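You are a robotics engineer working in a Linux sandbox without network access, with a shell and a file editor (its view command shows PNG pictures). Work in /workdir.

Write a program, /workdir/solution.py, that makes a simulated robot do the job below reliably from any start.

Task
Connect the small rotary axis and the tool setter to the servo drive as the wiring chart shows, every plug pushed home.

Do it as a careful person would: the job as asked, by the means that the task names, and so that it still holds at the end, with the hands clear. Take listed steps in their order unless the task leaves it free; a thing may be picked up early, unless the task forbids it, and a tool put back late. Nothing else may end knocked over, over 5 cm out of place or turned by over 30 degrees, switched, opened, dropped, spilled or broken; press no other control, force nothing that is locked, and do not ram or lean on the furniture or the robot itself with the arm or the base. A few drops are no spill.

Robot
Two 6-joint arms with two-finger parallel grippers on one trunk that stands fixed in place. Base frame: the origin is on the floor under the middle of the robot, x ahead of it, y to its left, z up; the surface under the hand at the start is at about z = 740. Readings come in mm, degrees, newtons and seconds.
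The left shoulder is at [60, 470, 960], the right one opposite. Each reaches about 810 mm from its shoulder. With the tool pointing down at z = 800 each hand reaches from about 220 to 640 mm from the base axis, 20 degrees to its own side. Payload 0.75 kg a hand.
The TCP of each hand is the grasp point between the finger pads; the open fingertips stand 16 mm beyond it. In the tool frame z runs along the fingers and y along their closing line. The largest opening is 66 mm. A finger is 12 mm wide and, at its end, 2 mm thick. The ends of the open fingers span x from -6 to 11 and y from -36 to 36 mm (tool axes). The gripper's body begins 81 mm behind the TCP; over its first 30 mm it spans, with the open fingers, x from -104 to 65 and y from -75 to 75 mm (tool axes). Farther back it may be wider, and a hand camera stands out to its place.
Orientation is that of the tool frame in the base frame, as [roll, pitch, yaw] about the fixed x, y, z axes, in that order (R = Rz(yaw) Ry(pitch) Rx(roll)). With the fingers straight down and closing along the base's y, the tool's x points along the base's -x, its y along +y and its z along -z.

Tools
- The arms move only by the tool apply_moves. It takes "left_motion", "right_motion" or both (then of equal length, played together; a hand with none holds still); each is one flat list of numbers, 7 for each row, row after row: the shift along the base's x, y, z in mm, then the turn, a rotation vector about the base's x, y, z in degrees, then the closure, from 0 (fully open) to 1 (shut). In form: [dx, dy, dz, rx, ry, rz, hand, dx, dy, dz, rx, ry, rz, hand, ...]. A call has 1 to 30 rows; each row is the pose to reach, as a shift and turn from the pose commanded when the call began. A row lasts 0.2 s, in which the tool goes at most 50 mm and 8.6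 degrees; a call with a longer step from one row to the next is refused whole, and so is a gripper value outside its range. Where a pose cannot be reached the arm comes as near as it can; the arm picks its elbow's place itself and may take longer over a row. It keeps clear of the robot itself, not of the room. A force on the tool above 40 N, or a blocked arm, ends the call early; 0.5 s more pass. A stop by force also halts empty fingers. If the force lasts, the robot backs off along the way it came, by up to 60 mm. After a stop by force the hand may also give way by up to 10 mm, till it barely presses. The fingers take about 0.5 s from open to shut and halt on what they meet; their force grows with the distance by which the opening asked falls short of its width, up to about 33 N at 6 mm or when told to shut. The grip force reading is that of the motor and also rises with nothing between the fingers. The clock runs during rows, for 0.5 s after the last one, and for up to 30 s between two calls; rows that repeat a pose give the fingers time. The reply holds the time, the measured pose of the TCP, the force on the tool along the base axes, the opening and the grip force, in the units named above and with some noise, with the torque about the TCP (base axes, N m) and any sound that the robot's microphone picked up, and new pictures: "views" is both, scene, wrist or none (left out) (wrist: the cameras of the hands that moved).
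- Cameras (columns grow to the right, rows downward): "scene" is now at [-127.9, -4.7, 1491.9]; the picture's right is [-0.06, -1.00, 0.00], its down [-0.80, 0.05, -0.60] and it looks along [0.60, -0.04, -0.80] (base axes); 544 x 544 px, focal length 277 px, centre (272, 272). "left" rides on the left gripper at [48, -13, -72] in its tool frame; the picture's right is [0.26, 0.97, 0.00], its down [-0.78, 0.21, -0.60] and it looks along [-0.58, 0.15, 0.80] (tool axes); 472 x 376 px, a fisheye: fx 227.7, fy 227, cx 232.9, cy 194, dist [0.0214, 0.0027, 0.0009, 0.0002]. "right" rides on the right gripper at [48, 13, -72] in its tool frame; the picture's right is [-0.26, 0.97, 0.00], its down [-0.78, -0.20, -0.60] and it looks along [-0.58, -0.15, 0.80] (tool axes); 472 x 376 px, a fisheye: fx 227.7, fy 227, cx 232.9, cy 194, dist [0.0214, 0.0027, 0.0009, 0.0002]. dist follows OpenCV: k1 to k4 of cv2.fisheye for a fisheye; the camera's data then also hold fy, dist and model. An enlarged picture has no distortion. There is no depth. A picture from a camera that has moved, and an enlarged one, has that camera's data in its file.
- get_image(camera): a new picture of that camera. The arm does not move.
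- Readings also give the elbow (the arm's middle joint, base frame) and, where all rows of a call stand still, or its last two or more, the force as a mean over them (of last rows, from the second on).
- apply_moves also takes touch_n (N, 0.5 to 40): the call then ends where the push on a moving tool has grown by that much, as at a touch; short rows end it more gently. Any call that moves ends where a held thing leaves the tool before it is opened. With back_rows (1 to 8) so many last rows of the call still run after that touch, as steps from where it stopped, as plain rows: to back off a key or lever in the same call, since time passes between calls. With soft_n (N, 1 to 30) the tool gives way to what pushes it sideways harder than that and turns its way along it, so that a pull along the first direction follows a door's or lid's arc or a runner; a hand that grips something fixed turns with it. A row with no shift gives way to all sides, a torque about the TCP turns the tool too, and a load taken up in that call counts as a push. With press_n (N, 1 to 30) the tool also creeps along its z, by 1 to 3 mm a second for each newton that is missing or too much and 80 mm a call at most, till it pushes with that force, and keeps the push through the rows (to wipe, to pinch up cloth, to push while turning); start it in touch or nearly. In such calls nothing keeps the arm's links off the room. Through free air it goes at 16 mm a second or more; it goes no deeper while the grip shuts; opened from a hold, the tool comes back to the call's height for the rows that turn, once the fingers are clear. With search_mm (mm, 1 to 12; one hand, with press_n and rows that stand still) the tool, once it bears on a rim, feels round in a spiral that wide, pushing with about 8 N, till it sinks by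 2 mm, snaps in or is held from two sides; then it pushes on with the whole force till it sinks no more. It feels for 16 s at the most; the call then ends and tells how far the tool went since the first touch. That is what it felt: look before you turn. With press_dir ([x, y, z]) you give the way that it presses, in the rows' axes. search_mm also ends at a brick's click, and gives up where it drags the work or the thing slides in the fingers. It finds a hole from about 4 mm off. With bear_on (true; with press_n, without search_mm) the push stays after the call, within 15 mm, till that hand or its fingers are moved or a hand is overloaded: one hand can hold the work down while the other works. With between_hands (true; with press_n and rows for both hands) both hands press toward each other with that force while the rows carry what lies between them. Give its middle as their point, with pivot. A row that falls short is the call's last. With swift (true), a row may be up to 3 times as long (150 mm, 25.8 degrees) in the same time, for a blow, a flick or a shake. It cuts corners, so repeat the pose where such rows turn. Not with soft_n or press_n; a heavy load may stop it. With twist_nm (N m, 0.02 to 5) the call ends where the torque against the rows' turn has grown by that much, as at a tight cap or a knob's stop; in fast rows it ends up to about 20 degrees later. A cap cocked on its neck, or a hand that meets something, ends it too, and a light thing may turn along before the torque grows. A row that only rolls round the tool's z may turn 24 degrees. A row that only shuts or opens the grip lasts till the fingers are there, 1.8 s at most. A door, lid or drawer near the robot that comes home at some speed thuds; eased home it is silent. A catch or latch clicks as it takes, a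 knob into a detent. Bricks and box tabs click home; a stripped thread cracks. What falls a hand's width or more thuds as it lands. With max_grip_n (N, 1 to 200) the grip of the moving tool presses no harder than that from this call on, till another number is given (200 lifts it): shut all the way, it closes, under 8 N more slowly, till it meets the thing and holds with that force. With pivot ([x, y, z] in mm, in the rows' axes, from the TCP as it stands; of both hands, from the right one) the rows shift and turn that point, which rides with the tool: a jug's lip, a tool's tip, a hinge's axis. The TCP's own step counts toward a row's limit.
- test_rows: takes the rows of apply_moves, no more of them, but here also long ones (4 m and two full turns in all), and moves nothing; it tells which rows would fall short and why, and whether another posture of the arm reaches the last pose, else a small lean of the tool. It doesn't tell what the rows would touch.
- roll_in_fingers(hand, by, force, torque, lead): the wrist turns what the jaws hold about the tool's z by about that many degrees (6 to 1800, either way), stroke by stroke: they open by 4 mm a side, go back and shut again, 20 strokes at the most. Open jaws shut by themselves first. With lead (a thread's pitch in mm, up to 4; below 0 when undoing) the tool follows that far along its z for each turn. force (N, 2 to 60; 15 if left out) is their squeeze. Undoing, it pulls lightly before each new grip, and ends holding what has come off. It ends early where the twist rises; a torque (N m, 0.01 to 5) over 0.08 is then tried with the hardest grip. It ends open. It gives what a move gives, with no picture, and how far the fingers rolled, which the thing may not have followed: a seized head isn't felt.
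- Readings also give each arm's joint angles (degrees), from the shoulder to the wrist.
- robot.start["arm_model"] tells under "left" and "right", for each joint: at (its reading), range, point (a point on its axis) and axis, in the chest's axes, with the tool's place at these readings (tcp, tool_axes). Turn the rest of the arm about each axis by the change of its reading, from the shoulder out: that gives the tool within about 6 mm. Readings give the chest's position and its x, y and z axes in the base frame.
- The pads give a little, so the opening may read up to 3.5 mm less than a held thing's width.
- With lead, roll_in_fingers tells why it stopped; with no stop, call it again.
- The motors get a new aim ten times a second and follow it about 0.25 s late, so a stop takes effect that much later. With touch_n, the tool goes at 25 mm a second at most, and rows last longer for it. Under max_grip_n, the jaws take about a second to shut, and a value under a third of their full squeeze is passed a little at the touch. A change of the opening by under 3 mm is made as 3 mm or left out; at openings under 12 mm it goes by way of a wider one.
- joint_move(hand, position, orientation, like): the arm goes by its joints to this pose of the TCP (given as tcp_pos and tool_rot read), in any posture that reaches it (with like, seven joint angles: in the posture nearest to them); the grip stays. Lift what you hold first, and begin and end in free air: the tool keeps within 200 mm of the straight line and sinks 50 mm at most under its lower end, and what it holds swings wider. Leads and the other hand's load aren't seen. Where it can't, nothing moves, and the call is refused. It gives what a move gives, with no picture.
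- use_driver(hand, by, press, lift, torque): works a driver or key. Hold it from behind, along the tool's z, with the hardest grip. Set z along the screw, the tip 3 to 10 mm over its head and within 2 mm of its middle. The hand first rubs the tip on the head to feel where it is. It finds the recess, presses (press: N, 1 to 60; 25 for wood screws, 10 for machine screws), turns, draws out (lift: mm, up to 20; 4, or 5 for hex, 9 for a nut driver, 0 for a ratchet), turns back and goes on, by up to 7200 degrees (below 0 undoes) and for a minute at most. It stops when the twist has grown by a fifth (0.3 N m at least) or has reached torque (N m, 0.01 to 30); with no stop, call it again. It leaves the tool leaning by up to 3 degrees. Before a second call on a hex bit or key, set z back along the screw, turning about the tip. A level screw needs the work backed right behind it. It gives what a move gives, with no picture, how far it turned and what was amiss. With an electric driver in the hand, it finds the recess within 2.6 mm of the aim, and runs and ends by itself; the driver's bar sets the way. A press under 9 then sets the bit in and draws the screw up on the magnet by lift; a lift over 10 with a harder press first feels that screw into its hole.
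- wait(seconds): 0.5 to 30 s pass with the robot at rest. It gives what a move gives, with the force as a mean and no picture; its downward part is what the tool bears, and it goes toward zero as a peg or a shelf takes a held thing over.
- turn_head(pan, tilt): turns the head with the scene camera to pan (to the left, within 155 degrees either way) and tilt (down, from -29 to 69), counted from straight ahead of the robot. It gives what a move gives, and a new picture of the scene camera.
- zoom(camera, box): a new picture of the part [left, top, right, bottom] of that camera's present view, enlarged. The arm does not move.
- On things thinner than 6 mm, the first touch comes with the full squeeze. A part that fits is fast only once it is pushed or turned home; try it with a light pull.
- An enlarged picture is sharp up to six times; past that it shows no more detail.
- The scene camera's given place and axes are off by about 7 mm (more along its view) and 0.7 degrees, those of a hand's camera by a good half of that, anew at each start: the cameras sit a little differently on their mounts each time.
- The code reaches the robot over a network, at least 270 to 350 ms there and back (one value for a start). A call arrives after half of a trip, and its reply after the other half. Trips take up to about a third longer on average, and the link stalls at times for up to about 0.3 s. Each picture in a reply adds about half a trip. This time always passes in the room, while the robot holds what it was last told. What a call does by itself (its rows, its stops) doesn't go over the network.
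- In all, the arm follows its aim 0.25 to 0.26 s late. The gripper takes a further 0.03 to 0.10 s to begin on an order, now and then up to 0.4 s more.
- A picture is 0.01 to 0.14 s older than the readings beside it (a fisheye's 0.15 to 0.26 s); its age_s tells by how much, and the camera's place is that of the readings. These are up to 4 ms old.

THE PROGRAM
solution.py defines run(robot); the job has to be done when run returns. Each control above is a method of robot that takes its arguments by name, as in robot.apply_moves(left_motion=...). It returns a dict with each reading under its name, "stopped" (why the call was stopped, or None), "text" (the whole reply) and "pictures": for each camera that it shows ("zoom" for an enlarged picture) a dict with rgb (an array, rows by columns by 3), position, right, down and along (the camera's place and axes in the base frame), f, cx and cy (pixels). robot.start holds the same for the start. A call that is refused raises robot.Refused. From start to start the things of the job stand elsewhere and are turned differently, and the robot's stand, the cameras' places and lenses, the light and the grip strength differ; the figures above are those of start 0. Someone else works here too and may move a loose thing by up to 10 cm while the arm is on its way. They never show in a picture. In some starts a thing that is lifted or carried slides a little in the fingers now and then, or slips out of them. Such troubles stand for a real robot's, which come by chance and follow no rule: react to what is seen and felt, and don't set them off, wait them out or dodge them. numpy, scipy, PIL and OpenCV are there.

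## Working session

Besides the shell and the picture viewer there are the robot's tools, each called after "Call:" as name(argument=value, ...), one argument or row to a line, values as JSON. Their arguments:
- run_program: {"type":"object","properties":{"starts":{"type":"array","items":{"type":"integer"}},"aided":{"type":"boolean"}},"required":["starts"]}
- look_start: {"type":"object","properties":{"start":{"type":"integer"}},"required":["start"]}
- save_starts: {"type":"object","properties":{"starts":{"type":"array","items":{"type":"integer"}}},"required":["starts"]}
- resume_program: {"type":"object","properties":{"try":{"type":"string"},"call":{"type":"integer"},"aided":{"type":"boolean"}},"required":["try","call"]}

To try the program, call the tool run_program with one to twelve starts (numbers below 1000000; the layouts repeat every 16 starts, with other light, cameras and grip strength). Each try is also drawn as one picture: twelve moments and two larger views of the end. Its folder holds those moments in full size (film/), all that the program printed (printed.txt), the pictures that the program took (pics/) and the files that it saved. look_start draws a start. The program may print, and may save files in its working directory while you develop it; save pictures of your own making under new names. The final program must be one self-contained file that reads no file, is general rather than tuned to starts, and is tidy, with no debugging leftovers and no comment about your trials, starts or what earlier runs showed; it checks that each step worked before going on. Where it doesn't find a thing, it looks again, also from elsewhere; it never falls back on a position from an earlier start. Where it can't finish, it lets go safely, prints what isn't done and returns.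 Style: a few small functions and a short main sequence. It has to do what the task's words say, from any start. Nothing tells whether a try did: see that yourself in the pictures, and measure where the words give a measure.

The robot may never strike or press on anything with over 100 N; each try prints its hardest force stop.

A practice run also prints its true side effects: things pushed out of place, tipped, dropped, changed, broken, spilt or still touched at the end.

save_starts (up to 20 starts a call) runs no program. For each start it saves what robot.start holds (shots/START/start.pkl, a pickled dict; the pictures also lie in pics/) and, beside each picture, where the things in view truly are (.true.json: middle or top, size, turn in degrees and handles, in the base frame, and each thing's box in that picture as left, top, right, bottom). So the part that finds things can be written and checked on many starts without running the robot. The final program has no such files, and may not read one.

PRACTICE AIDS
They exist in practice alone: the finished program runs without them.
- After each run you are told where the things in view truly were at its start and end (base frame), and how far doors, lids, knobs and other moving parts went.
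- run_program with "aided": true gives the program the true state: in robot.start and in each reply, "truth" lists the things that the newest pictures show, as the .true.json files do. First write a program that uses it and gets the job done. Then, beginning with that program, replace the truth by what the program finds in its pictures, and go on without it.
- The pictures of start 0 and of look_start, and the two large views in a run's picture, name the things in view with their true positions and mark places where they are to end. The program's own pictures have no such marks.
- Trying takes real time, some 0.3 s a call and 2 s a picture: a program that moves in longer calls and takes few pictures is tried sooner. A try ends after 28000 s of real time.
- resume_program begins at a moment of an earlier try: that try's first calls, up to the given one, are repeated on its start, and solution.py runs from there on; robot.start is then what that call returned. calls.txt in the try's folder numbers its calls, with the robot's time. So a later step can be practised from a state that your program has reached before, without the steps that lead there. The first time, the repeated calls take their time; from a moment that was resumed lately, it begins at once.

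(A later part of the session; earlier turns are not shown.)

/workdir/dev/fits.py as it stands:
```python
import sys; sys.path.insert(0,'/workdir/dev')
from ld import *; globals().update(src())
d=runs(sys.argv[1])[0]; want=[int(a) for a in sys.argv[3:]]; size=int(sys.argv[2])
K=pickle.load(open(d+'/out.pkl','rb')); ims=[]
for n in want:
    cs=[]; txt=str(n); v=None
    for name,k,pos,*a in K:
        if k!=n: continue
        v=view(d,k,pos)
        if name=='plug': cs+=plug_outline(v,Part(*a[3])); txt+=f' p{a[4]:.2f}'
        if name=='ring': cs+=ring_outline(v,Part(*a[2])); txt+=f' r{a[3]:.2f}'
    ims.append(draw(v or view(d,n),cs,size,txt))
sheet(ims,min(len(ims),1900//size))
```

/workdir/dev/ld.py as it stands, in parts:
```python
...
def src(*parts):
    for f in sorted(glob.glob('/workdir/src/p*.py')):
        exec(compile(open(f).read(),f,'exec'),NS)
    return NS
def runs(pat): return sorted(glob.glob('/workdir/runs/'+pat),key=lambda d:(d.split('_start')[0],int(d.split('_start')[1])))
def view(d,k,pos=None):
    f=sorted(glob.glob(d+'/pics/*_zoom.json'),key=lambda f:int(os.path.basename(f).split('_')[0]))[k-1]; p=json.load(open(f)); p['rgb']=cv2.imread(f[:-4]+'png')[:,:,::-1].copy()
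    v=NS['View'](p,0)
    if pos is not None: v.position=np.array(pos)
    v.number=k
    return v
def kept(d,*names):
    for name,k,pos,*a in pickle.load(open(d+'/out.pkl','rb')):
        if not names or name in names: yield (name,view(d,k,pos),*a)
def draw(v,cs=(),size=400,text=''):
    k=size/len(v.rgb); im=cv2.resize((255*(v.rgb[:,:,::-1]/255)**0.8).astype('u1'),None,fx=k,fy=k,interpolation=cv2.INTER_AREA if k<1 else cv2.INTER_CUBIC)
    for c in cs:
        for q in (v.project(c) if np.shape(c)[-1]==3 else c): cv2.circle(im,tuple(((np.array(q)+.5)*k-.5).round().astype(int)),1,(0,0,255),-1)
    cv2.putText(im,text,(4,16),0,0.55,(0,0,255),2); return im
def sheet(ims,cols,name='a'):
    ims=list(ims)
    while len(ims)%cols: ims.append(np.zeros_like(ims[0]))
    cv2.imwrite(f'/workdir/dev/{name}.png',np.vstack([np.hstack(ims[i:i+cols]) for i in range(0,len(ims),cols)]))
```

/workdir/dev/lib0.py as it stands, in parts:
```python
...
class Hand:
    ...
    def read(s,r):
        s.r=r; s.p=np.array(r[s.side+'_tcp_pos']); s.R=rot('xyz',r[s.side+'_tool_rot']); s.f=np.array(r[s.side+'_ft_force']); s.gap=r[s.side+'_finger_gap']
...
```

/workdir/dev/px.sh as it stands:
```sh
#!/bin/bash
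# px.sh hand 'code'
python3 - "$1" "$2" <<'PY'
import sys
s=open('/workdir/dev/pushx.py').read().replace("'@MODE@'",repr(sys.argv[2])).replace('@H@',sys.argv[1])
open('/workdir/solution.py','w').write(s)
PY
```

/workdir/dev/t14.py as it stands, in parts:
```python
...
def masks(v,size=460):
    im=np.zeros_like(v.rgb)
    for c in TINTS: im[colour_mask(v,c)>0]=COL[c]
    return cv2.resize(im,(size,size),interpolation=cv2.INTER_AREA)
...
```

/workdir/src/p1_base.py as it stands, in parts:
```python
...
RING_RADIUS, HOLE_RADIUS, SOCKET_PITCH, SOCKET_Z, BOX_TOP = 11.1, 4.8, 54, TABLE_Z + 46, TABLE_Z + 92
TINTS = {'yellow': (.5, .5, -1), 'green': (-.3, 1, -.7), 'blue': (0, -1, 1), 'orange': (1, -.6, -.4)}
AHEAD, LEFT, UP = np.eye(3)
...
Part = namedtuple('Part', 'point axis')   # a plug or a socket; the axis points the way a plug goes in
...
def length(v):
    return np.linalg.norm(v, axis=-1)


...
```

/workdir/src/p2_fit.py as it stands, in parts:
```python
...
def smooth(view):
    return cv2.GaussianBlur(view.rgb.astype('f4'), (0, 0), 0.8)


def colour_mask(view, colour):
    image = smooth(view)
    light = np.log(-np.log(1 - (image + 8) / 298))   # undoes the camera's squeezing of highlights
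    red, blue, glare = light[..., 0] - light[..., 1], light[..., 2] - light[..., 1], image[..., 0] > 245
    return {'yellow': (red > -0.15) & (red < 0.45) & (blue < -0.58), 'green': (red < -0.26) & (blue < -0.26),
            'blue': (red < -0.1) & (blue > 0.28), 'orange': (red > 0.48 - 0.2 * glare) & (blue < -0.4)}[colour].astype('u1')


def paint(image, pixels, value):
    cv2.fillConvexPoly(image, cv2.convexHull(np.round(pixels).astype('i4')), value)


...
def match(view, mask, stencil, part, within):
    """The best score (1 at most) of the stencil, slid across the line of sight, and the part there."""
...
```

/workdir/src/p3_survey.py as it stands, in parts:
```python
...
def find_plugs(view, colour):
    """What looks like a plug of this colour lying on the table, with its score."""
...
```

```bash
cd /workdir; cat > dev/kid.py <<'EOF'
import pickle,numpy as np,sys
np.set_printoptions(precision=2,suppress=True,linewidth=200)
D=pickle.load(open(sys.argv[1]+'/d.pkl','rb')); X=[];Y=[]
for c,s,F,T,q,J in D:
    e=c-s; e[3:]=np.radians(e[3:]); dq=np.linalg.solve(J,e); Jm=J.copy(); Jm[:3]/=1000
    tau=-Jm.T@np.r_[F,T]; X.append(dq);Y.append(tau); print(np.degrees(dq),tau,np.array(q)[[0,1,3,4,5,6]])
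X=np.array(X);Y=np.array(Y)
for i in range(6): print(i,np.polyfit(X[:,i],Y[:,i],1), np.corrcoef(X[:,i],Y[:,i])[0,1])
EOF
python3 dev/kid.py runs/017_start19
```

```text
[-0. -0. -0.  0.  0.  0.] [-0.4   3.    0.76 -0.06  0.03 -0.03] [43.  48.7 74.1  6.  17.6 45.7]
[-0.2   0.42 -0.84  0.08  0.43 -0.14] [-0.31 -0.42 -1.99 -0.   -0.97 -0.01] [43.  48.7 74.1  6.  17.7 45.6]
[-0.29  0.68 -1.11 -0.43 -0.08  0.16] [-0.85 -1.77 -3.97 -0.06 -1.99 -0.06] [42.8 48.8 73.6  7.  18.6 44.8]
[-0.4   0.88 -1.47 -0.97 -0.27  0.31] [-1.54 -1.01 -5.67 -0.16 -3.09 -0.14] [42.7 49.1 73.   7.7 19.4 44.2]
[-0.56  0.83 -1.44 -1.08 -0.66  0.36] [-1.46  0.08 -6.21 -0.15 -3.64 -0.13] [42.7 49.5 72.2  8.  20.2 44. ]
[-0.77  0.9  -1.6  -0.77 -0.9  -0.05] [-2.05 -0.14 -7.87 -0.16 -4.67 -0.12] [42.6 49.8 71.6  8.3 20.9 43.6]
[-0.8   0.88 -1.75 -1.19 -0.9   0.51] [-2.6  -0.12 -7.57 -0.28 -4.59 -0.14] [42.5 50.3 70.7  8.7 21.4 43. ]
[-0.93  0.72 -1.61 -0.88 -1.07  0.14] [-2.64 -0.44 -7.58 -0.27 -4.55 -0.13] [42.4 50.8 69.8  8.7 22.  42.8]
[-1.02  0.75 -1.91 -1.06 -0.96  0.36] [-2.94 -0.98 -8.18 -0.27 -4.9  -0.12] [42.2 51.3 69.1  9.1 22.4 42.3]
[-1.08  0.53 -1.67 -0.85 -1.02  0.54] [-2.85 -1.92 -7.92 -0.15 -4.58 -0.01] [42.1 51.9 68.1  9.1 22.8 41.7]
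[-1.1   0.32 -1.6  -0.99 -0.95  0.6 ] [-3.04 -2.4  -7.86 -0.19 -4.49 -0.06] [42.  52.6 67.   9.2 23.4 41.7]
[-0. -0. -0. -0.  0.  0.] [-0.49  4.71  0.12 -0.12 -0.73 -0.06] [41.9 52.9 66.3  9.1 24.3 42. ]
[-0.22  0.5  -1.03  0.13  0.6  -0.13] [-0.35  1.29 -1.49 -0.04 -1.11 -0.05] [41.9 52.8 66.3  9.  24.4 42. ]
[-0.14  0.14 -0.89 -0.49  0.67  0.5 ] [-0.47  1.02 -0.84 -0.02 -0.69  0.01] [41.8 52.8 66.3  9.5 24.5 41.5]
[-0.14 -0.17 -0.92 -0.61  1.    0.63] [-0.56  1.19  0.24 -0.11 -0.05 -0.01] [41.8 52.8 66.3  9.5 24.6 41.5]
[-0.11 -0.51 -0.79 -0.81  1.07  0.88] [-0.36 -0.63  0.14 -0.03  0.23  0.04] [41.8 52.8 66.3  9.5 24.7 41.5]
[-0.13 -0.81 -0.79 -0.84  1.28  0.99] [-1.14 -0.44  0.92 -0.17  0.62  0.01] [41.8 52.8 66.2  9.5 24.9 41.5]
[-0.22 -1.1  -0.77 -0.72  1.35  0.85] [-1.17 -0.32  0.84 -0.15  0.59  0.04] [41.9 52.8 66.2  9.4 25.2 41.5]
[-0.29 -1.41 -0.58 -0.48  1.05  0.63] [-1.07 -0.83  0.33 -0.12  0.37  0.04] [41.9 52.7 66.1  9.2 25.7 41.7]
[-0.32 -1.73 -0.46 -0.55  0.98  0.67] [-0.56 -1.92 -0.33 -0.09  0.17 -0.01] [41.9 52.7 66.   9.1 26.1 41.8]
[-0.3  -2.06 -0.27 -0.67  0.85  0.77] [-0.7  -4.06 -1.2  -0.08  0.    0.01] [42.  52.7 65.9  9.  26.4 41.9]
[-0.38 -2.28 -0.37 -0.72  0.89  0.76] [-1.28 -1.9  -0.24 -0.19  0.22 -0.01] [42.  52.6 65.9  9.  26.9 42.1]
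[-0.39 -2.54 -0.26 -0.77  0.64  0.72] [-1.1  -3.3  -1.29 -0.09 -0.19  0.02] [42.1 52.5 65.8  8.9 27.3 42.2]
0 [145.52  -0.22] 0.955598149470851
1 [40.78 -0.34] 0.4139558488947441
2 [305.52   2.23] 0.8825391030740596
3 [ 8.49 -0.03] 0.7057218465113476
4 [134.84  -2.06] 0.9569805384374731
5 [ 5.54 -0.08] 0.5318111548109514
```

```bash
cd /workdir; dev/px.sh left "
mv('search',still(5),press_n=10,press_dir=[1,0,0],search_mm=2,views='wrist')
for n in (8,12,16,20,24,24): mv('soft%d'%n,still(10),press_n=n,soft_n=1,press_dir=[1,0,0],views='wrist')
"
```

```text
(no output)
```

Call:
resume_program(
  try="012_start19",
  call=486,
  aided=true,
)

```text
start 19: the program ran to its end; ended at 698 s after 7 calls; force stops 0; side effects: cb orange b is still touched; picture: runs/018_start19/film.png
truly, at the start (base frame, mm): orange lead middle [301.0, 37.0, 743.0]; orange plug middle [304.0, 280.0, 748.0], turned -1.0 degrees; orange plug middle [298.0, -205.0, 748.0], turned -1.0 degrees; green lead middle [375.0, 20.0, 743.0]; green plug middle [361.0, 262.0, 748.0], turned 3.0 degrees; green plug middle [388.0, -223.0, 748.0], turned 3.0 degrees; blue lead middle [454.0, 61.0, 743.0]; blue plug middle [452.0, 303.0, 748.0], turned 0.0 degrees; blue plug middle [455.0, -182.0, 748.0], turned 0.0 degrees; yellow lead middle [498.0, 217.0, 744.0]; yellow plug middle [478.0, 50.0, 748.0], turned -3.0 degrees; stepped top jaw middle [393.0, 545.0, 760.0], turned 3.0 degrees; stepped top jaw middle [478.0, 545.0, 760.0], turned -4.0 degrees
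truly, at the end (base frame, mm): orange lead middle [356.0, 91.0, 753.0]; orange plug middle [291.0, 297.0, 749.0], turned -5.0 degrees; orange plug middle [538.0, 29.0, 788.0], turned 90.0 degrees; green lead middle [404.0, -220.0, 750.0]; green plug middle [454.0, -204.0, 749.0], turned -86.0 degrees; green plug middle [536.0, -214.0, 786.0], turned -75.0 degrees; blue lead middle [437.0, 77.0, 751.0]; blue plug middle [432.0, 315.0, 749.0], turned -21.0 degrees; blue plug middle [537.0, -106.0, 787.0], turned -178.0 degrees; yellow lead middle [481.0, 258.0, 753.0]; yellow plug middle [537.0, 191.0, 787.0], turned -104.0 degrees; wiring chart middle [777.0, 21.0, 873.0], turned -93.0 degrees; rest pad middle [427.0, -627.0, 761.0], turned -90.0 degrees; heel post middle [427.0, -669.0, 771.0], turned -90.0 degrees; locating pin middle [473.0, -627.0, 769.0], turned -90.0 degrees; pin holder middle [450.0, -690.0, 748.0], turned -90.0 degrees
```

```bash
cd /workdir; cat $(ls -d runs/* | tail -1)/log.txt
```

```text
search c [ 6.5 -0.4  0.8  0.6  0.6 -0.7] d [ 6.5 -0.4  0.8  0.6  0.6 -0.7] F [-3.8, 2.6, 5.8] true [532  28 787] [504  27 786] 94.0 92 STOP : it sank and bears again, or is the left tool went since the first touch: [5.9, -0.4, 0.8]
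soft8 c [ 6.5 -0.4  0.8  0.6  0.6 -0.7] d [ 7.   0.1  0.5  1.   1.5 -1.9] F [-12.4, 4.5, -1.4] true [532  28 787] [504  27 786] 95.0 92 
soft12 c [ 6.5 -0.4  0.8  0.6  0.6 -0.7] d [ 7.6  0.4  0.3  0.9  2.  -2.2] F [-18.8, 8.2, 1.5] true [533  28 787] [504  27 786] 94.0 92 
soft16 c [ 6.5 -0.4  0.8  0.6  0.6 -0.7] d [12.2  1.   0.2  1.   2.2 -2.8] F [-23.0, 8.7, 3.6] true [537  28 787] [509  28 787] 93.0 92  heard: snap
soft20 c [ 6.5 -0.4  0.8  0.6  0.6 -0.7] d [12.4  1.5  0.3  1.1  2.5 -3.5] F [-23.1, 5.0, 0.8] true [537  29 787] [509  28 787] 92.0 91 
soft24 c [ 6.5 -0.4  0.8  0.6  0.6 -0.7] d [12.8  2.2  0.6  1.3  3.5 -4.2] F [-21.8, 1.2, -5.9] true [538  29 788] [509  29 788] 90.0 90 
soft24 c [ 6.5 -0.4  0.8  0.6  0.6 -0.7] d [13.4  2.7  0.5  1.6  4.3 -5. ] F [-30.6, 7.1, -3.3] true [538  29 788] [509  29 788] 90.0 90 
```

```bash
cd /workdir; sed -n 172,220p runs/012_start19/log.txt | cut -c1-140; sed -n 236,260p runs/012_start19/log.txt | cut -c1-140
```

```text
PLUG green right [ 567.2 -211.8  786. ] along -9 tilt 20 roll 0 then 0
    r t: 165.9 by [  74.9  250.4 -187.5] [-15.9 -16.6 -83.1] p [ 351.8 -221.9  873.5] F [-2.  -1.7  0. ] gap 29.20 
    r t: 167.3 by [ 22.7   6.5 -66.1] [ 2.3 -0.7 -0.3] p [ 370.9 -215.1  809.3] F [-3.  -1.8  1.1] gap 29.20 
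  fit_plug #49 green [ 395.9 -218.6  749.7] -89.11 0.32 score 0.88 share 0.82
    r t: 169.0 by [ 16.9   5.4 -20.5] [-0.1 -0.5 -4.9] p [ 389.4 -208.6  788.8] F [-2.7 -1.9  1.1] gap 29.20 
  fit_plug #50 green [ 396.3 -217.2  750.4] -89.18 -0.04 score 0.96 share 0.88
    r t: 170.8 by [ 6.8  0.2 -9.3] [-0.1  0.4 -0.2] p [ 395.2 -209.6  779.9] F [-2.6 -2.7  1.4] gap 29.20 
    r t: 171.8 by [ 1.   1.2 -8.4] [0.1 0.2 0.4] p [ 397.1 -208.7  770.6] F [-2.3 -1.5  1.6] gap 29.20 
    r t: 173.8 by [ -0.9   0.3 -14.1] [ 0.2 -0.2  0.1] p [ 397.1 -208.3  760.4] F [-1.9 -1.9 -0.4] gap 29.20 stopped in row 4 (right hand): 
  fit_plug #51 green [ 397.2 -216.2  751.4] -89.30 -0.14 score 0.95 share 0.89
  miss [ 0.8  0.1 -0.4]
    r t: 175.7 by [0. 0. 0.] [0. 0. 0.] p [ 397.3 -208.2  760.5] F [-0.5  1.  -0.5] gap 15.30 
    r t: 177.2 by [-15.   0.  85.] [0. 0. 0.] p [ 385.1 -207.6  833.2] F [ 2.4  2.8 -1.8] gap 15.30 
  fit_plug #52 green [ 383.7 -215.7  825. ] -88.24 0.69 score 0.89 share 0.76
  held [ 2.1  5.4 17.4] -8.17 [ 1.  19.9]
    r t: 181.4 by [77.1 -1.4  1.1] [ 1.1  0.  88.5] p [ 459.7 -208.5  834.6] F [ 2.8  3.2 -1.6] gap 15.30 
    r t: 182.9 by [ 32.5  -0.9 -28.3] [ 0.1 -3.   0.1] p [ 489.5 -209.6  819.5] F [-2.8 -1.8  1.1] gap 15.30 
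  fit_plug #53 green [ 500.4 -210.   809.8] -0.14 0.76 score 0.92 share 0.72
  fit_ring #53 [ 572.3 -210.5  782.5] [-15.7  -3.2] score 0.39 share 0.30
  tip-ring [-49.7 -12.8  24.7] angle [15.6  4. ]
    r t: 186.0 by [ 17.3  22.2 -22.4] [  0.2   4.  -15.8] p [ 510.7 -189.1  797.2] F [-2.5 -3.3  0.4] gap 15.30 
  fit_plug #54 green [ 519.1 -191.5  787.9] -15.53 -2.54 score 0.93 share 0.72
  fit_ring #54 [ 564.4 -207.3  786.8] [-2.6 -1.7] score 0.83 share 0.96
  tip-ring [-24.4   9.1  -0.7] angle [-12.8  -0.9]
    r t: 188.5 by [  0.4 -15.8   0.2] [ 0.3 -0.9 12.9] p [ 507.6 -203.4  780.4] F [ 3.1  2.5 -1.6] gap 15.10 
  fit_plug #55 green [ 515.8 -204.8  770.3] -3.26 -3.66 score 0.92 share 0.74
  fit_ring #55 [ 566.1 -208.   786.2] [-2.6 -1.7] score 0.85 share 0.95
  tip-ring [-27.9   1.1 -18.1] angle [-0.7 -1.9]
    r t: 191.0 by [12.6 -1.2 17.1] [-0.1 -1.9  0.7] p [ 516.1 -206.5  792.6] F [ 0.3 -0.2 -2.9] gap 15.10 
  fit_plug #56 green [ 525.5 -207.8  783.9] -2.20 -2.47 score 0.92 share 0.71
  fit_ring #56 [ 566.1 -207.5  786.6] [-2.6 -1.7] score 0.75 share 0.77
  tip-ring [-18.5  -1.7  -4.2] angle [ 0.4 -0.8]
    r t: 193.2 by [9.5 1.8 4.2] [0. 0. 0.] p [ 528.8 -203.6  806.1] F [-1.9 -0.9 -1.4] gap 15.10 
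  fit_plug #57 green [ 538.2 -204.4  797.2] -2.46 -1.54 score 0.91 share 0.74
  fit_ring #57 [ 571.  -207.8  783.7] [-2.6 -1.7] score 0.21 share 0.20
  tip-ring [-6.3  2.   9.8] angle [0.1 0.2]
    r t: 195.3 by [ 2.3 -2.  -9.8] [0. 0. 0.] p [ 533.8 -204.   808. ] F [-2.4 -1.2  0.6] gap 15.10 
  fit_plug #58 green [ 543.  -204.7  799. ] -2.66 -0.79 score 0.92 share 0.71
  fit_ring #58 [ 566.2 -207.7  791.9] [-2.6 -1.7] score 0.15 share 0.06
  tip-ring [-1.6  1.8 12. ] angle [-0.1  0.9]
    r t: 197.4 by [  0.6  -1.8 -12. ] [0. 0. 0.] p [ 534.9 -202.8  802.5] F [-7.6 -1.8  6.6] gap 15.30 
    r t: 198.5 by [-0.  -3.  -6.5] [0. 0. 0.] p [ 535.9 -204.5  793.8] F [-0.2  1.2  0.4] gap 15.30 
    r t: 199.5 by [-0.  -1.3  2.2] [0. 0. 0.] p [ 536.1 -205.3  793.1] F [-0.4  2.   0.7] gap 15.10 
    r t: 200.5 by [-0.  -0.5  2.9] [0. 0. 0.] p [ 535.9 -206.4  792.5] F [ 0.5  1.5 -0.3] gap 15.10 
    r t: 201.6 by [0.  0.6 3.5] [0. 0. 0.] p [ 534.9 -209.   791.9] F [ 0.4  0.9 -1.8] gap 15.10 
    r t: 202.6 by [0.  3.2 4.1] [0. 0. 0.] p [ 533.1 -210.2  791.3] F [-0.8 -0.3 -0.5] gap 15.10 
    r t: 203.6 by [0.1 4.4 4.7] [0. 0. 0.] p [ 532.7 -206.   794.4] F [-1.3 -1.1 -0.8] gap 15.10 
  final miss [1.7 0.2 1.6]
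    r t: 204.7 by [3.  0.2 1.6] [0. 0. 0.] p [ 535.2 -204.   798.2] F [-3.7 -1.5 -1.8] gap 15.10 
    r t: 222.2 by [-44.6   5.9  -7.2] [0. 0. 0.] p [ 514.3 -213.   788.3] F [ 3.7  1.1 -1. ] gap 15.10  stops so far: 1, the hardest at 44 N
    r t: 224.7 by [-34.9   8.   17.7] [0. 0. 0.] p [ 479.7 -203.3  806.9] F [ 2.4  1.9 -2.6] gap 15.10  stops so far: 1, the hardest at 44 N
  fit_plug #59 green [ 484.9 -208.8  783.4] -21.53 -29.81 score 0.67 share 0.35
  fit_ring #59 [ 565.9 -209.7  785.7] [-2.6 -2. ] score 0.78 share 0.76
  tip-ring [-62.5  -8.1 -15.4] angle [-16.  -26.8]
    r t: 227.3 by [15.4 -1.1  0.2] [ -0.7 -28.4  17.1] p [ 495.7 -203.9  812.1] F [ 2.3  1.  -2. ] gap 15.10  stops so far: 1, the hardest a
  fit_plug #60 green [ 509.6 -205.2  797.4] -2.10 9.41 score 0.79 share 0.31
SETBACK the green plug is not where it was
    r t: 229.7 by [-38.5   0.6   0. ] [0. 0. 0.] p [ 457.8 -203.9  810.2] F [ 2.   1.5 -2.2] gap 15.10  stops so far: 1, the hardest at 44 N
    r t: 230.9 by [ -0.6   0.6 -24.2] [0. 0. 0.] p [ 458.9 -201.   800.9] F [ 0.5 -0.1  0.5] gap 15.10  stops so far: 1, the hardest at 44 N
    r t: 233.2 by [ -1.7  -2.3 -47.9] [-1.4  1.3  0.2] p [ 457.  -203.3  783.7] F [-0.4  1.   3.8] gap 15.10 stopped in row 7 (right hand): 
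    r t: 234.5 by [0. 0. 0.] [0. 0. 0.] p [ 455.9 -202.6  783.3] F [-0.5  0.6 -1.3] gap 29.20  stops so far: 1, the hardest at 44 N
    r t: 236.2 by [ 0.  0. 90.] [0. 0. 0.] p [ 454.  -206.5  861.9] F [-0.5  0.4 -1.6] gap 29.20  stops so far: 1, the hardest at 44 N
    r t: 239.0 by [-173.8 -263.5  197.9] [ -1.1  45.1 -14.6] p [ 287.1 -462.5 1071.9] F [ 0.3 -0.8 -1.5] gap 29.20  stops so far: 1, the har
  loose yellow [491.2  51.5 748.3] -90 0.78
  loose green [331.  175.  748.3] 84 0.95
  loose green [ 376.1 -259.1  748.3] 174 0.74
  loose blue [454.2 315.4 748.3] 78 0.95
  cost 0.00
PLUG green right [ 567.2 -211.8  786. ] along -9 tilt 20 roll 0 then 0
    r t: 250.2 by [  57.8  202.5 -204.5] [ 29.4  -3.3 172.8] p [ 339.4 -265.7  873.9] F [-2.9 -0.8  0.4] gap 29.20  stops so far: 1, the har
    r t: 251.6 by [ 23.5   5.7 -66.5] [ 0.  -2.5  0.5] p [ 361.  -258.7  808.3] F [-3.  -0.8  0.5] gap 29.20  stops so far: 1, the hardest a
  fit_plug #64 green [ 400.9 -233.8  715.1] 165.40 14.93 score -0.52 share 0.02
SETBACK the green plug is not where it was
    r t: 253.3 by [0. 0. 0.] [0. 0. 0.] p [ 361.7 -258.4  807.3] F [-2.8 -0.5  2.4] gap 29.20  stops so far: 1, the hardest at 44 N
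```

```bash
cd /workdir; grep -n -B2 'is not where\|INSPECT' runs/012_start19/log.txt | grep 'fit_' | cut -c1-130
```

```text
138-  fit_plug #30 blue [554.6 -96.2 785.1] -2.71 -0.27 score 0.87 share 0.84
139-  fit_ring #30 [565.1 -97.2 786.3] [-2.7 -0.3] score 0.23 share 0.34
242-  fit_plug #60 green [ 509.6 -205.2  797.4] -2.10 9.41 score 0.79 share 0.31
258-  fit_plug #64 green [ 400.9 -233.8  715.1] 165.40 14.93 score -0.52 share 0.02
327-  fit_plug #78 green [ 552.8 -205.3  786.4] -2.78 -0.31 score 0.88 share 0.88
328-  fit_ring #78 [ 575.6 -220.   782.4] [-2.8 -0.3] score 0.23 share 0.15
340-  fit_plug #82 green [ 535.3 -225.1  792.7] -114.81 -23.83 score 0.34 share 0.17
435-  fit_plug #102 yellow [490.6  55.3 741.6] -93.09 -1.39 score 0.36 share 0.86
597-  fit_plug #134 yellow [559.7 202.4 783.4] 0.49 3.59 score 0.94 share 0.89
598-  fit_ring #134 [575.8 197.5 791.8] [0.5 3.6] score 0.30 share 0.14
```

```bash
cd /workdir; python3 dev/fits.py 012_start19 470 30 78 134 102 53 64 82 60
```

```text
(no output)
```

View /workdir/dev/a.png

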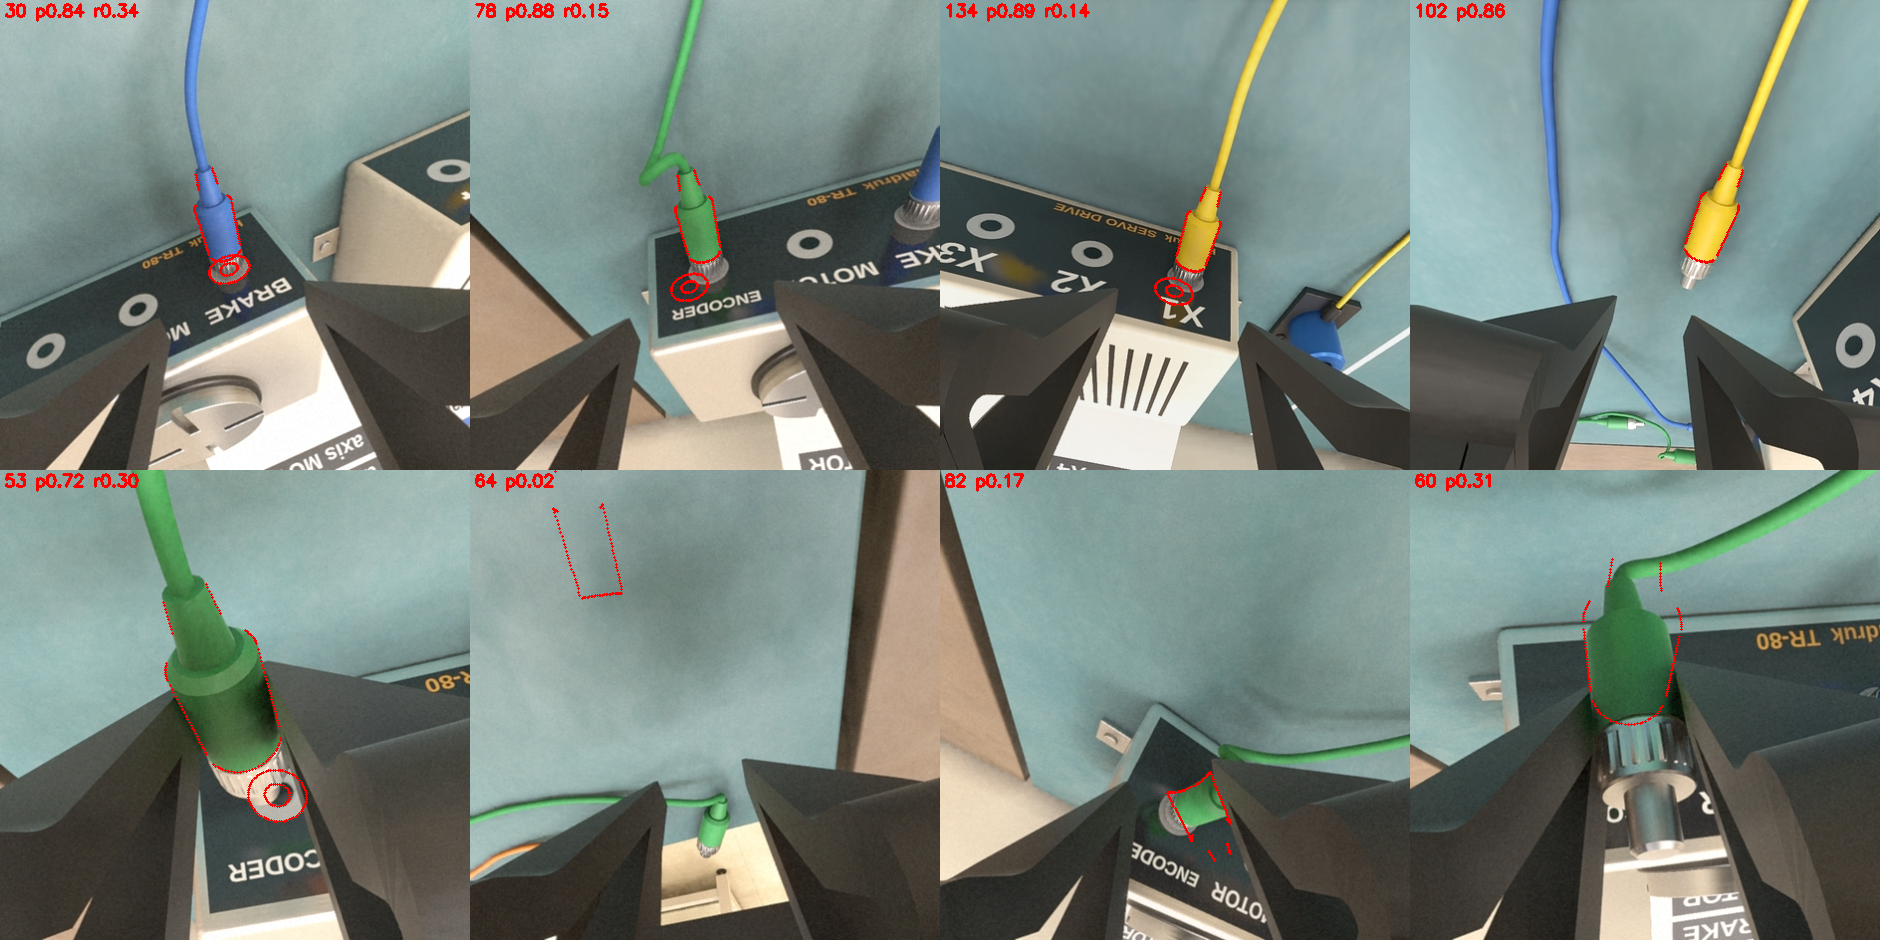

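```bash
cd /workdir; cat dev/t14.py dev/t16.py; ls shots | wc -l; ls shots | head -50 | tr '\n' ' '
```

```text
import sys,time; sys.path.insert(0,'/workdir/dev')
from ld import *; globals().update(src())
ims=[]
COL={'yellow':(0,255,255),'green':(0,255,0),'blue':(255,80,0),'orange':(0,120,255)}
def masks(v,size=460):
    im=np.zeros_like(v.rgb)
    for c in TINTS: im[colour_mask(v,c)>0]=COL[c]
    return cv2.resize(im,(size,size),interpolation=cv2.INTER_AREA)
if __name__=='__main__':
  for d in runs('011_start19')+runs('011_start20')+runs('011_start23'):
    for _,v in list(kept(d,'table'))[1:]:
        ims+=[draw(v,size=460),masks(v)]
  sheet(ims,4)
import sys,time; sys.path.insert(0,'/workdir/dev')
from ld import *; globals().update(src())
from types import SimpleNamespace as SN
start=pickle.load(open('shots/0/start.pkl','rb'))
for d in runs('011*'):
    hands=[Hand(SN(start=start),n) for n in ('left','right')]
    rows=[k[-1] for k in kept(d,'panel')]; cols=iter('yellow green blue orange blue orange green'.split())
    S=[Socket(p,unit(np.cross(row[0]-row[-1],UP)),h,next(cols)) for h,row in zip(hands,rows) for p in row]
    LOG.clear(); t=time.time(); pl=loose_plugs([k[1] for k in kept(d,'table')],S); print(d[-2:],f'{time.time()-t:.1f}s',' '.join(l.split()[-1] for l in LOG))
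    for s in work_order(S):
        try: p,o=choose_end(pl,s)
        except Setback as e: print(e); continue
        c,g=plan_grasp(p,o,s,S); line=f'   {s.colour[0]} {p.point[:2]} {c:.1f} ({g.along},{g.tilt},{g.roll}) ins {np.array(plan_insertion(s,S,-9,g.tilt))}'
        if c>5:
            g,pl2=plan_shift(p,o,s,S,hands); line+=f' SHIFT {g.hand.name} ({g.along},{g.tilt},{g.roll},{g.facing}) {pl2.point[:2]} {LOG[-1]}'
        if c>2: print(line)
        s.filled=True
16
0 1 10 11 12 13 14 15 2 3 4 5 6 7 8 9 
```

```bash
cd /workdir; cat > dev/t17.py <<'EOF'
import sys; sys.path.insert(0,'/workdir/dev')
from t14 import *
d=runs('012_start19')[0]; ims=[]
for n in (12,13,102,158,35,36):
    v=view(d,n); ims+=[draw(v,size=460,text=str(n)),masks(v)]
sheet(ims,4)
EOF
python3 dev/t17.py
```

```text
(no output)
```

View /workdir/dev/a.png

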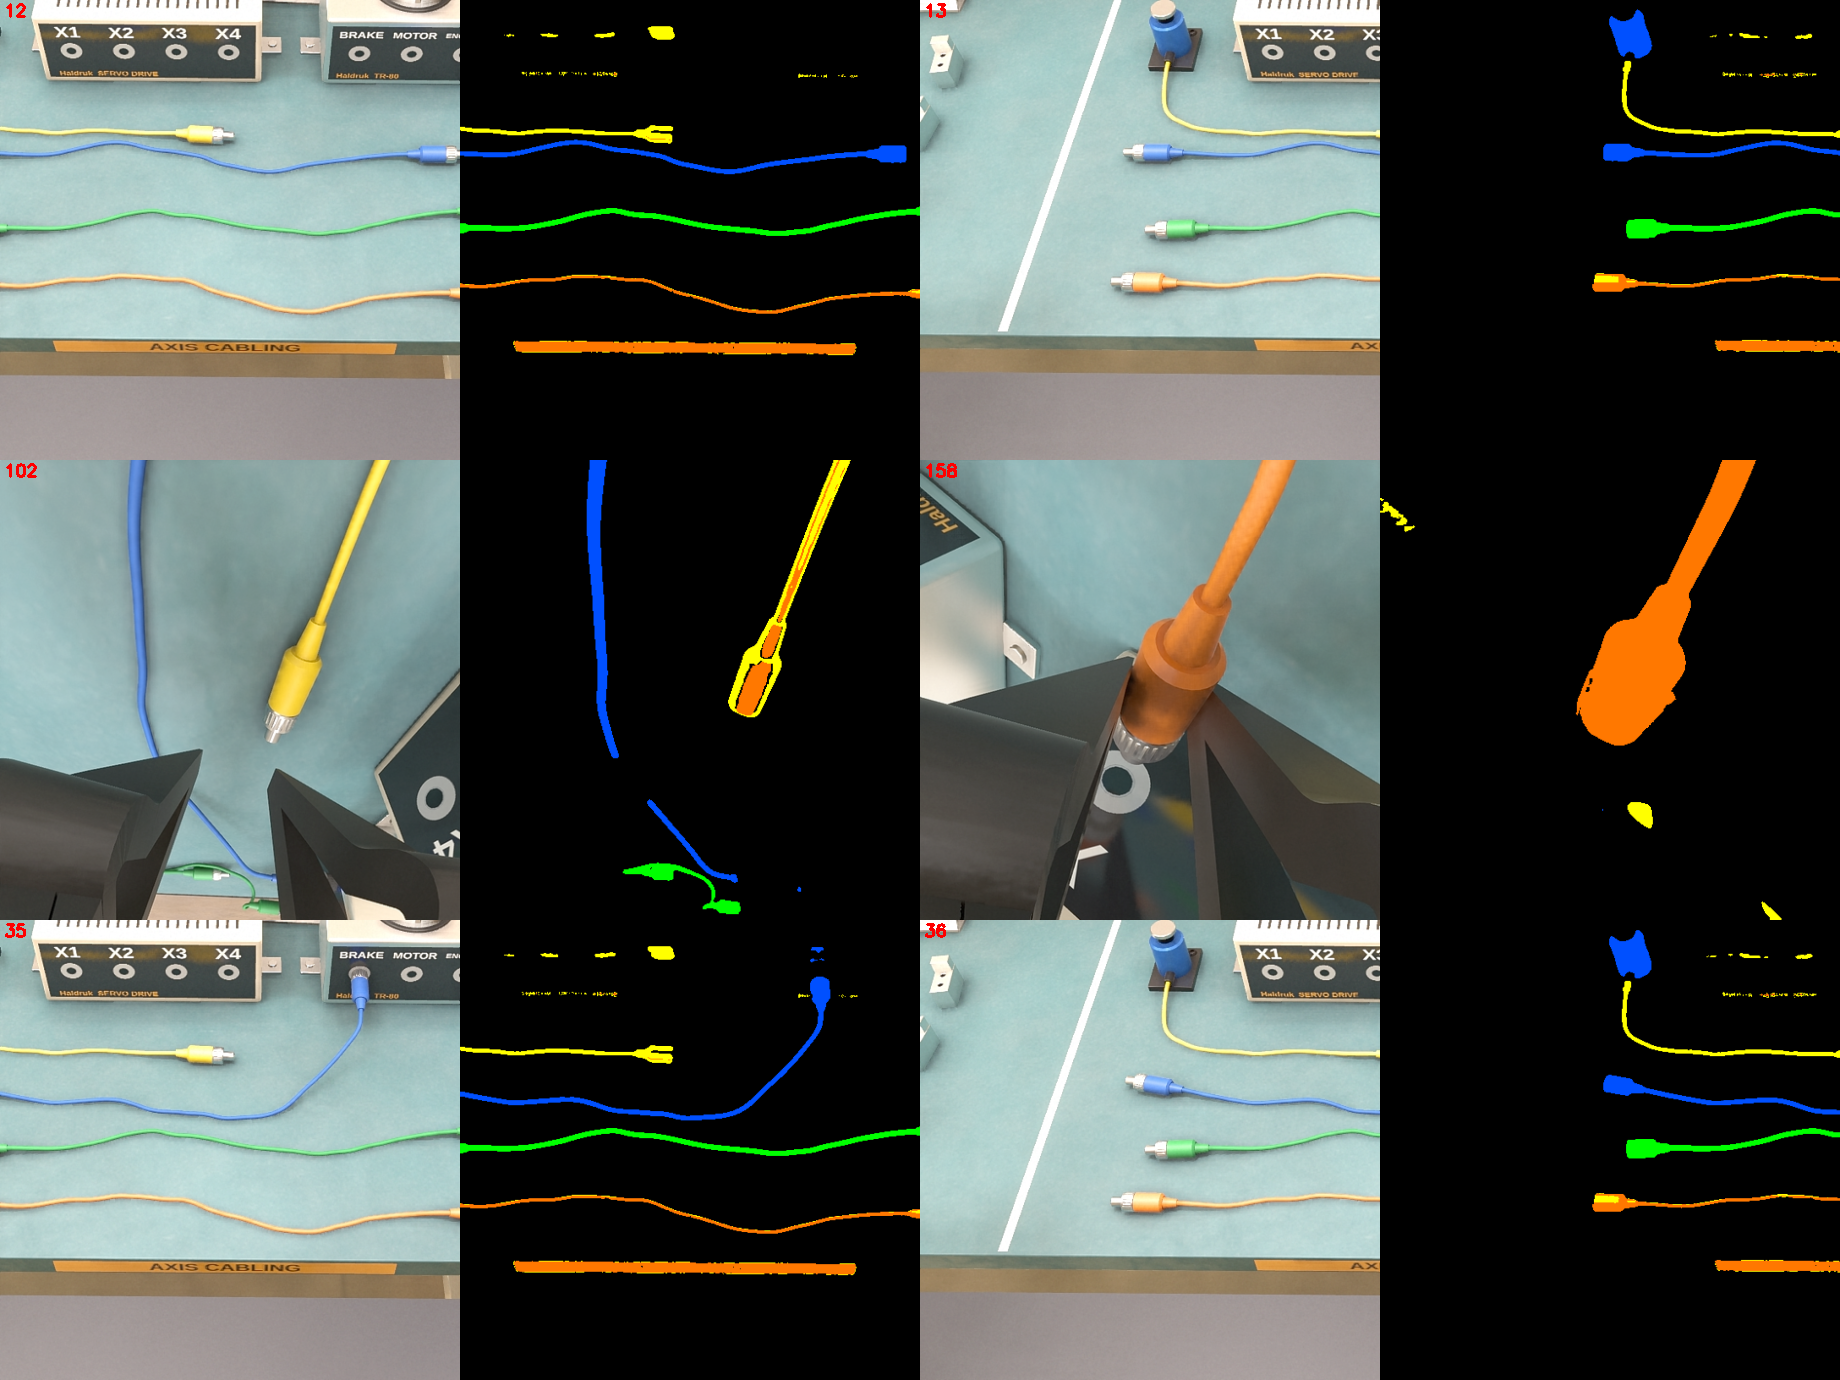

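```bash
cd /workdir; cat > dev/t18.py <<'EOF'
import sys,time; sys.path.insert(0,'/workdir/dev')
from ld import *; globals().update(src())
np.set_printoptions(precision=0,suppress=True)
# scene start pictures, true plug positions
rows={c:[] for c in list(TINTS)+['table']}
for s in range(16):
    st=pickle.load(open(f'shots/{s}/start.pkl','rb'))
    for cam in ('scene','left','right'):
        f=glob.glob(f'shots/{s}/pics/*{cam}.true.json')[0]; T=json.load(open(f)); T=T if isinstance(T,list) else T.get('things',T)
        im=st['pictures'][cam]['rgb']; hsv=cv2.cvtColor(im.astype('f4')/255,cv2.COLOR_RGB2HSV)
        for t in T:
            if 'plug' in t['name'] and 'box' in t:
                l,u,r,b=map(int,t['box']); p=hsv[max(u-3,0):b+4,max(l-3,0):r+4].reshape(-1,3)
                if len(p)<30: continue
                k=p[np.argsort(-p[:,1]*(p[:,2]>0.25))[:10]]; c=t['name'].split()[0]
                rows[c].append((s,*np.median(k,0)*[1,100,100])); rows['table'].append((s,*np.median(p,0)*[1,100,100]))
for c,v in rows.items():
    v=np.array(v); print(c,len(v)); print(np.percentile(v[:,1:],[0,2,10,50,90,98,100],axis=0).T)
EOF
python3 dev/t18.py; python3 -c "
import json;print(json.load(open('/workdir/shots/0/pics/000_scene.true.json')))" | cut -c1-600
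```

```text
yellow 38
[[ 43.  44.  44.  48.  53. 164. 197.]
 [ 26.  39.  58.  70.  80.  85.  87.]
 [ 29.  38.  46.  81.  94.  98.  98.]]
green 94
[[ 62. 110. 122. 129. 136. 139. 183.]
 [ 25.  43.  51.  56.  61.  64.  69.]
 [  1.  31.  34.  48.  67.  78.  90.]]
blue 95
[[ 31.  33. 214. 217. 219. 220. 222.]
 [ 35.  50.  57.  64.  68.  72.  75.]
 [ 28.  30.  37.  53.  71.  83.  94.]]
orange 94
[[  0.  22.  23.  26.  29. 140. 180.]
 [  0.  29.  65.  73.  81.  87.  95.]
 [  0.  39.  56.  79.  91.  96.  97.]]
table 321
[[  0.  54. 119. 161. 176. 183. 192.]
 [  0.  13.  15.  20.  25.  28.  50.]
 [  0.   3.  38.  55.  73.  82.  91.]]
{'time_s': 0.0, 'things': [{'name': 'orange lead', 'centre': [417.0, -2.0, 744.0], 'corners': [[367.0, 206.0, 748.0], [473.0, -206.0, 748.0], [473.0, -206.0, 748.0], [367.0, 206.0, 748.0]], 'top_z': 748.0, 'box': [197, 259, 319, 293]}, {'name': 'orange plug', 'centre': [360.0, 233.0, 748.0], 'size': [17.0, 17.0, 57.0], 'yaw': 15.0, 'tilt': 90, 'foot_top_z': [738.0, 759.0], 'box': [178, 291, 198, 299]}, {'name': 'orange plug', 'centre': [477.0, -235.0, 748.0], 'size': [17.0, 17.0, 57.0], 'yaw': 8.0, 'tilt': 90, 'foot_top_z': [738.0, 759.0], 'box': [319, 255, 335, 262]}, {'name': 'green lead', '
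```

```bash
cd /workdir; python3 - <<'EOF'
import re
s=open('src/p2_fit.py').read()
a=s.index('def colour_mask'); b=s.index('def paint')
s=s[:a]+'''def colour_mask(view, colour):
    hue, saturation, value = cv2.split(cv2.cvtColor(smooth(view), cv2.COLOR_RGB2HSV))
    low, high, least = HUES[colour]
    return ((hue > low) & (hue < high) & (saturation > least * np.interp(value, (20, 70, 190, 250), (2, 1, 1, 0.65)))).astype('u1')


'''+s[b:]
open('src/p2_fit.py','w').write(s)
s=open('src/p1_base.py').read()
s=s.replace("TINTS = {","HUES = {'yellow': (38, 75, 0.38), 'green': (95, 153, 0.36), 'blue': (203, 245, 0.33), 'orange': (5, 38, 0.42)}   # from, to, least saturation\nTINTS = {")
open('src/p1_base.py','w').write(s)
EOF
python3 dev/t17.py; cat > dev/t19.py <<'EOF'
import sys,time; sys.path.insert(0,'/workdir/dev')
from ld import *; globals().update(src())
for d in runs('011*'):
    V=[k[1] for k in kept(d,'table')]; out=[]
    for c in TINTS:
        f=sorted([x for v in V for x in find_plugs(v,c)],key=lambda x:-x[0]); u=[]
        for sc,p in f:
            if all(length(p.point-q.point)>30 for _,q in u): u.append((sc,p))
        out.append(c[0]+' '+' '.join(f'{sc:.2f}' for sc,_ in u[:3]))
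    print(d[-2:],' | '.join(out))
d=runs('012_start19')[0]; R={c:[] for c in TINTS}
for _,v,c,g,w,p,share in kept(d,'plug'):
    if share>0.6 and v.number%3==0: R[c].append(match(v,colour_mask(v,c),plug_stencil,Part(*p),3)[0])
for c in R: print(c,len(R[c]),np.percentile(R[c],[0,10,50])*100)
EOF
python3 dev/t19.py
```

```text
16 y 0.92 | g 0.92 0.90 | b 0.92 0.90 0.66 | o 0.92 0.91 0.15
17 y 0.94 0.13 | g 0.92 0.91 | b 0.95 0.93 0.70 | o 0.96 0.94 0.65
18 y 0.93 0.30 0.15 | g 0.87 0.85 0.64 | b 0.93 0.92 0.68 | o 0.94 0.93 0.60
19 y 0.90 0.68 0.31 | g 0.90 0.89 0.70 | b 0.92 0.92 0.69 | o 0.93 0.88 0.77
20 y 0.90 0.43 0.22 | g 0.94 0.94 | b 0.94 0.92 0.70 | o 0.94 0.92 0.92
21 y 0.91 0.19 | g 0.92 0.92 | b 0.93 0.91 0.65 | o 0.94 0.93 0.69
22 y 0.93 0.66 | g 0.93 0.93 | b 0.95 0.92 0.66 | o 0.93 0.92 0.65
23 y 0.90 0.67 0.16 | g 0.92 0.90 0.68 | b 0.92 0.91 | o 0.93 0.92 0.32
yellow 9 [87.4 87.7 88.2]
green 11 [79.7 80.1 83.4]
blue 27 [73.6 79.3 89.3]
orange 32 [86.1 87.3 88.6]
```

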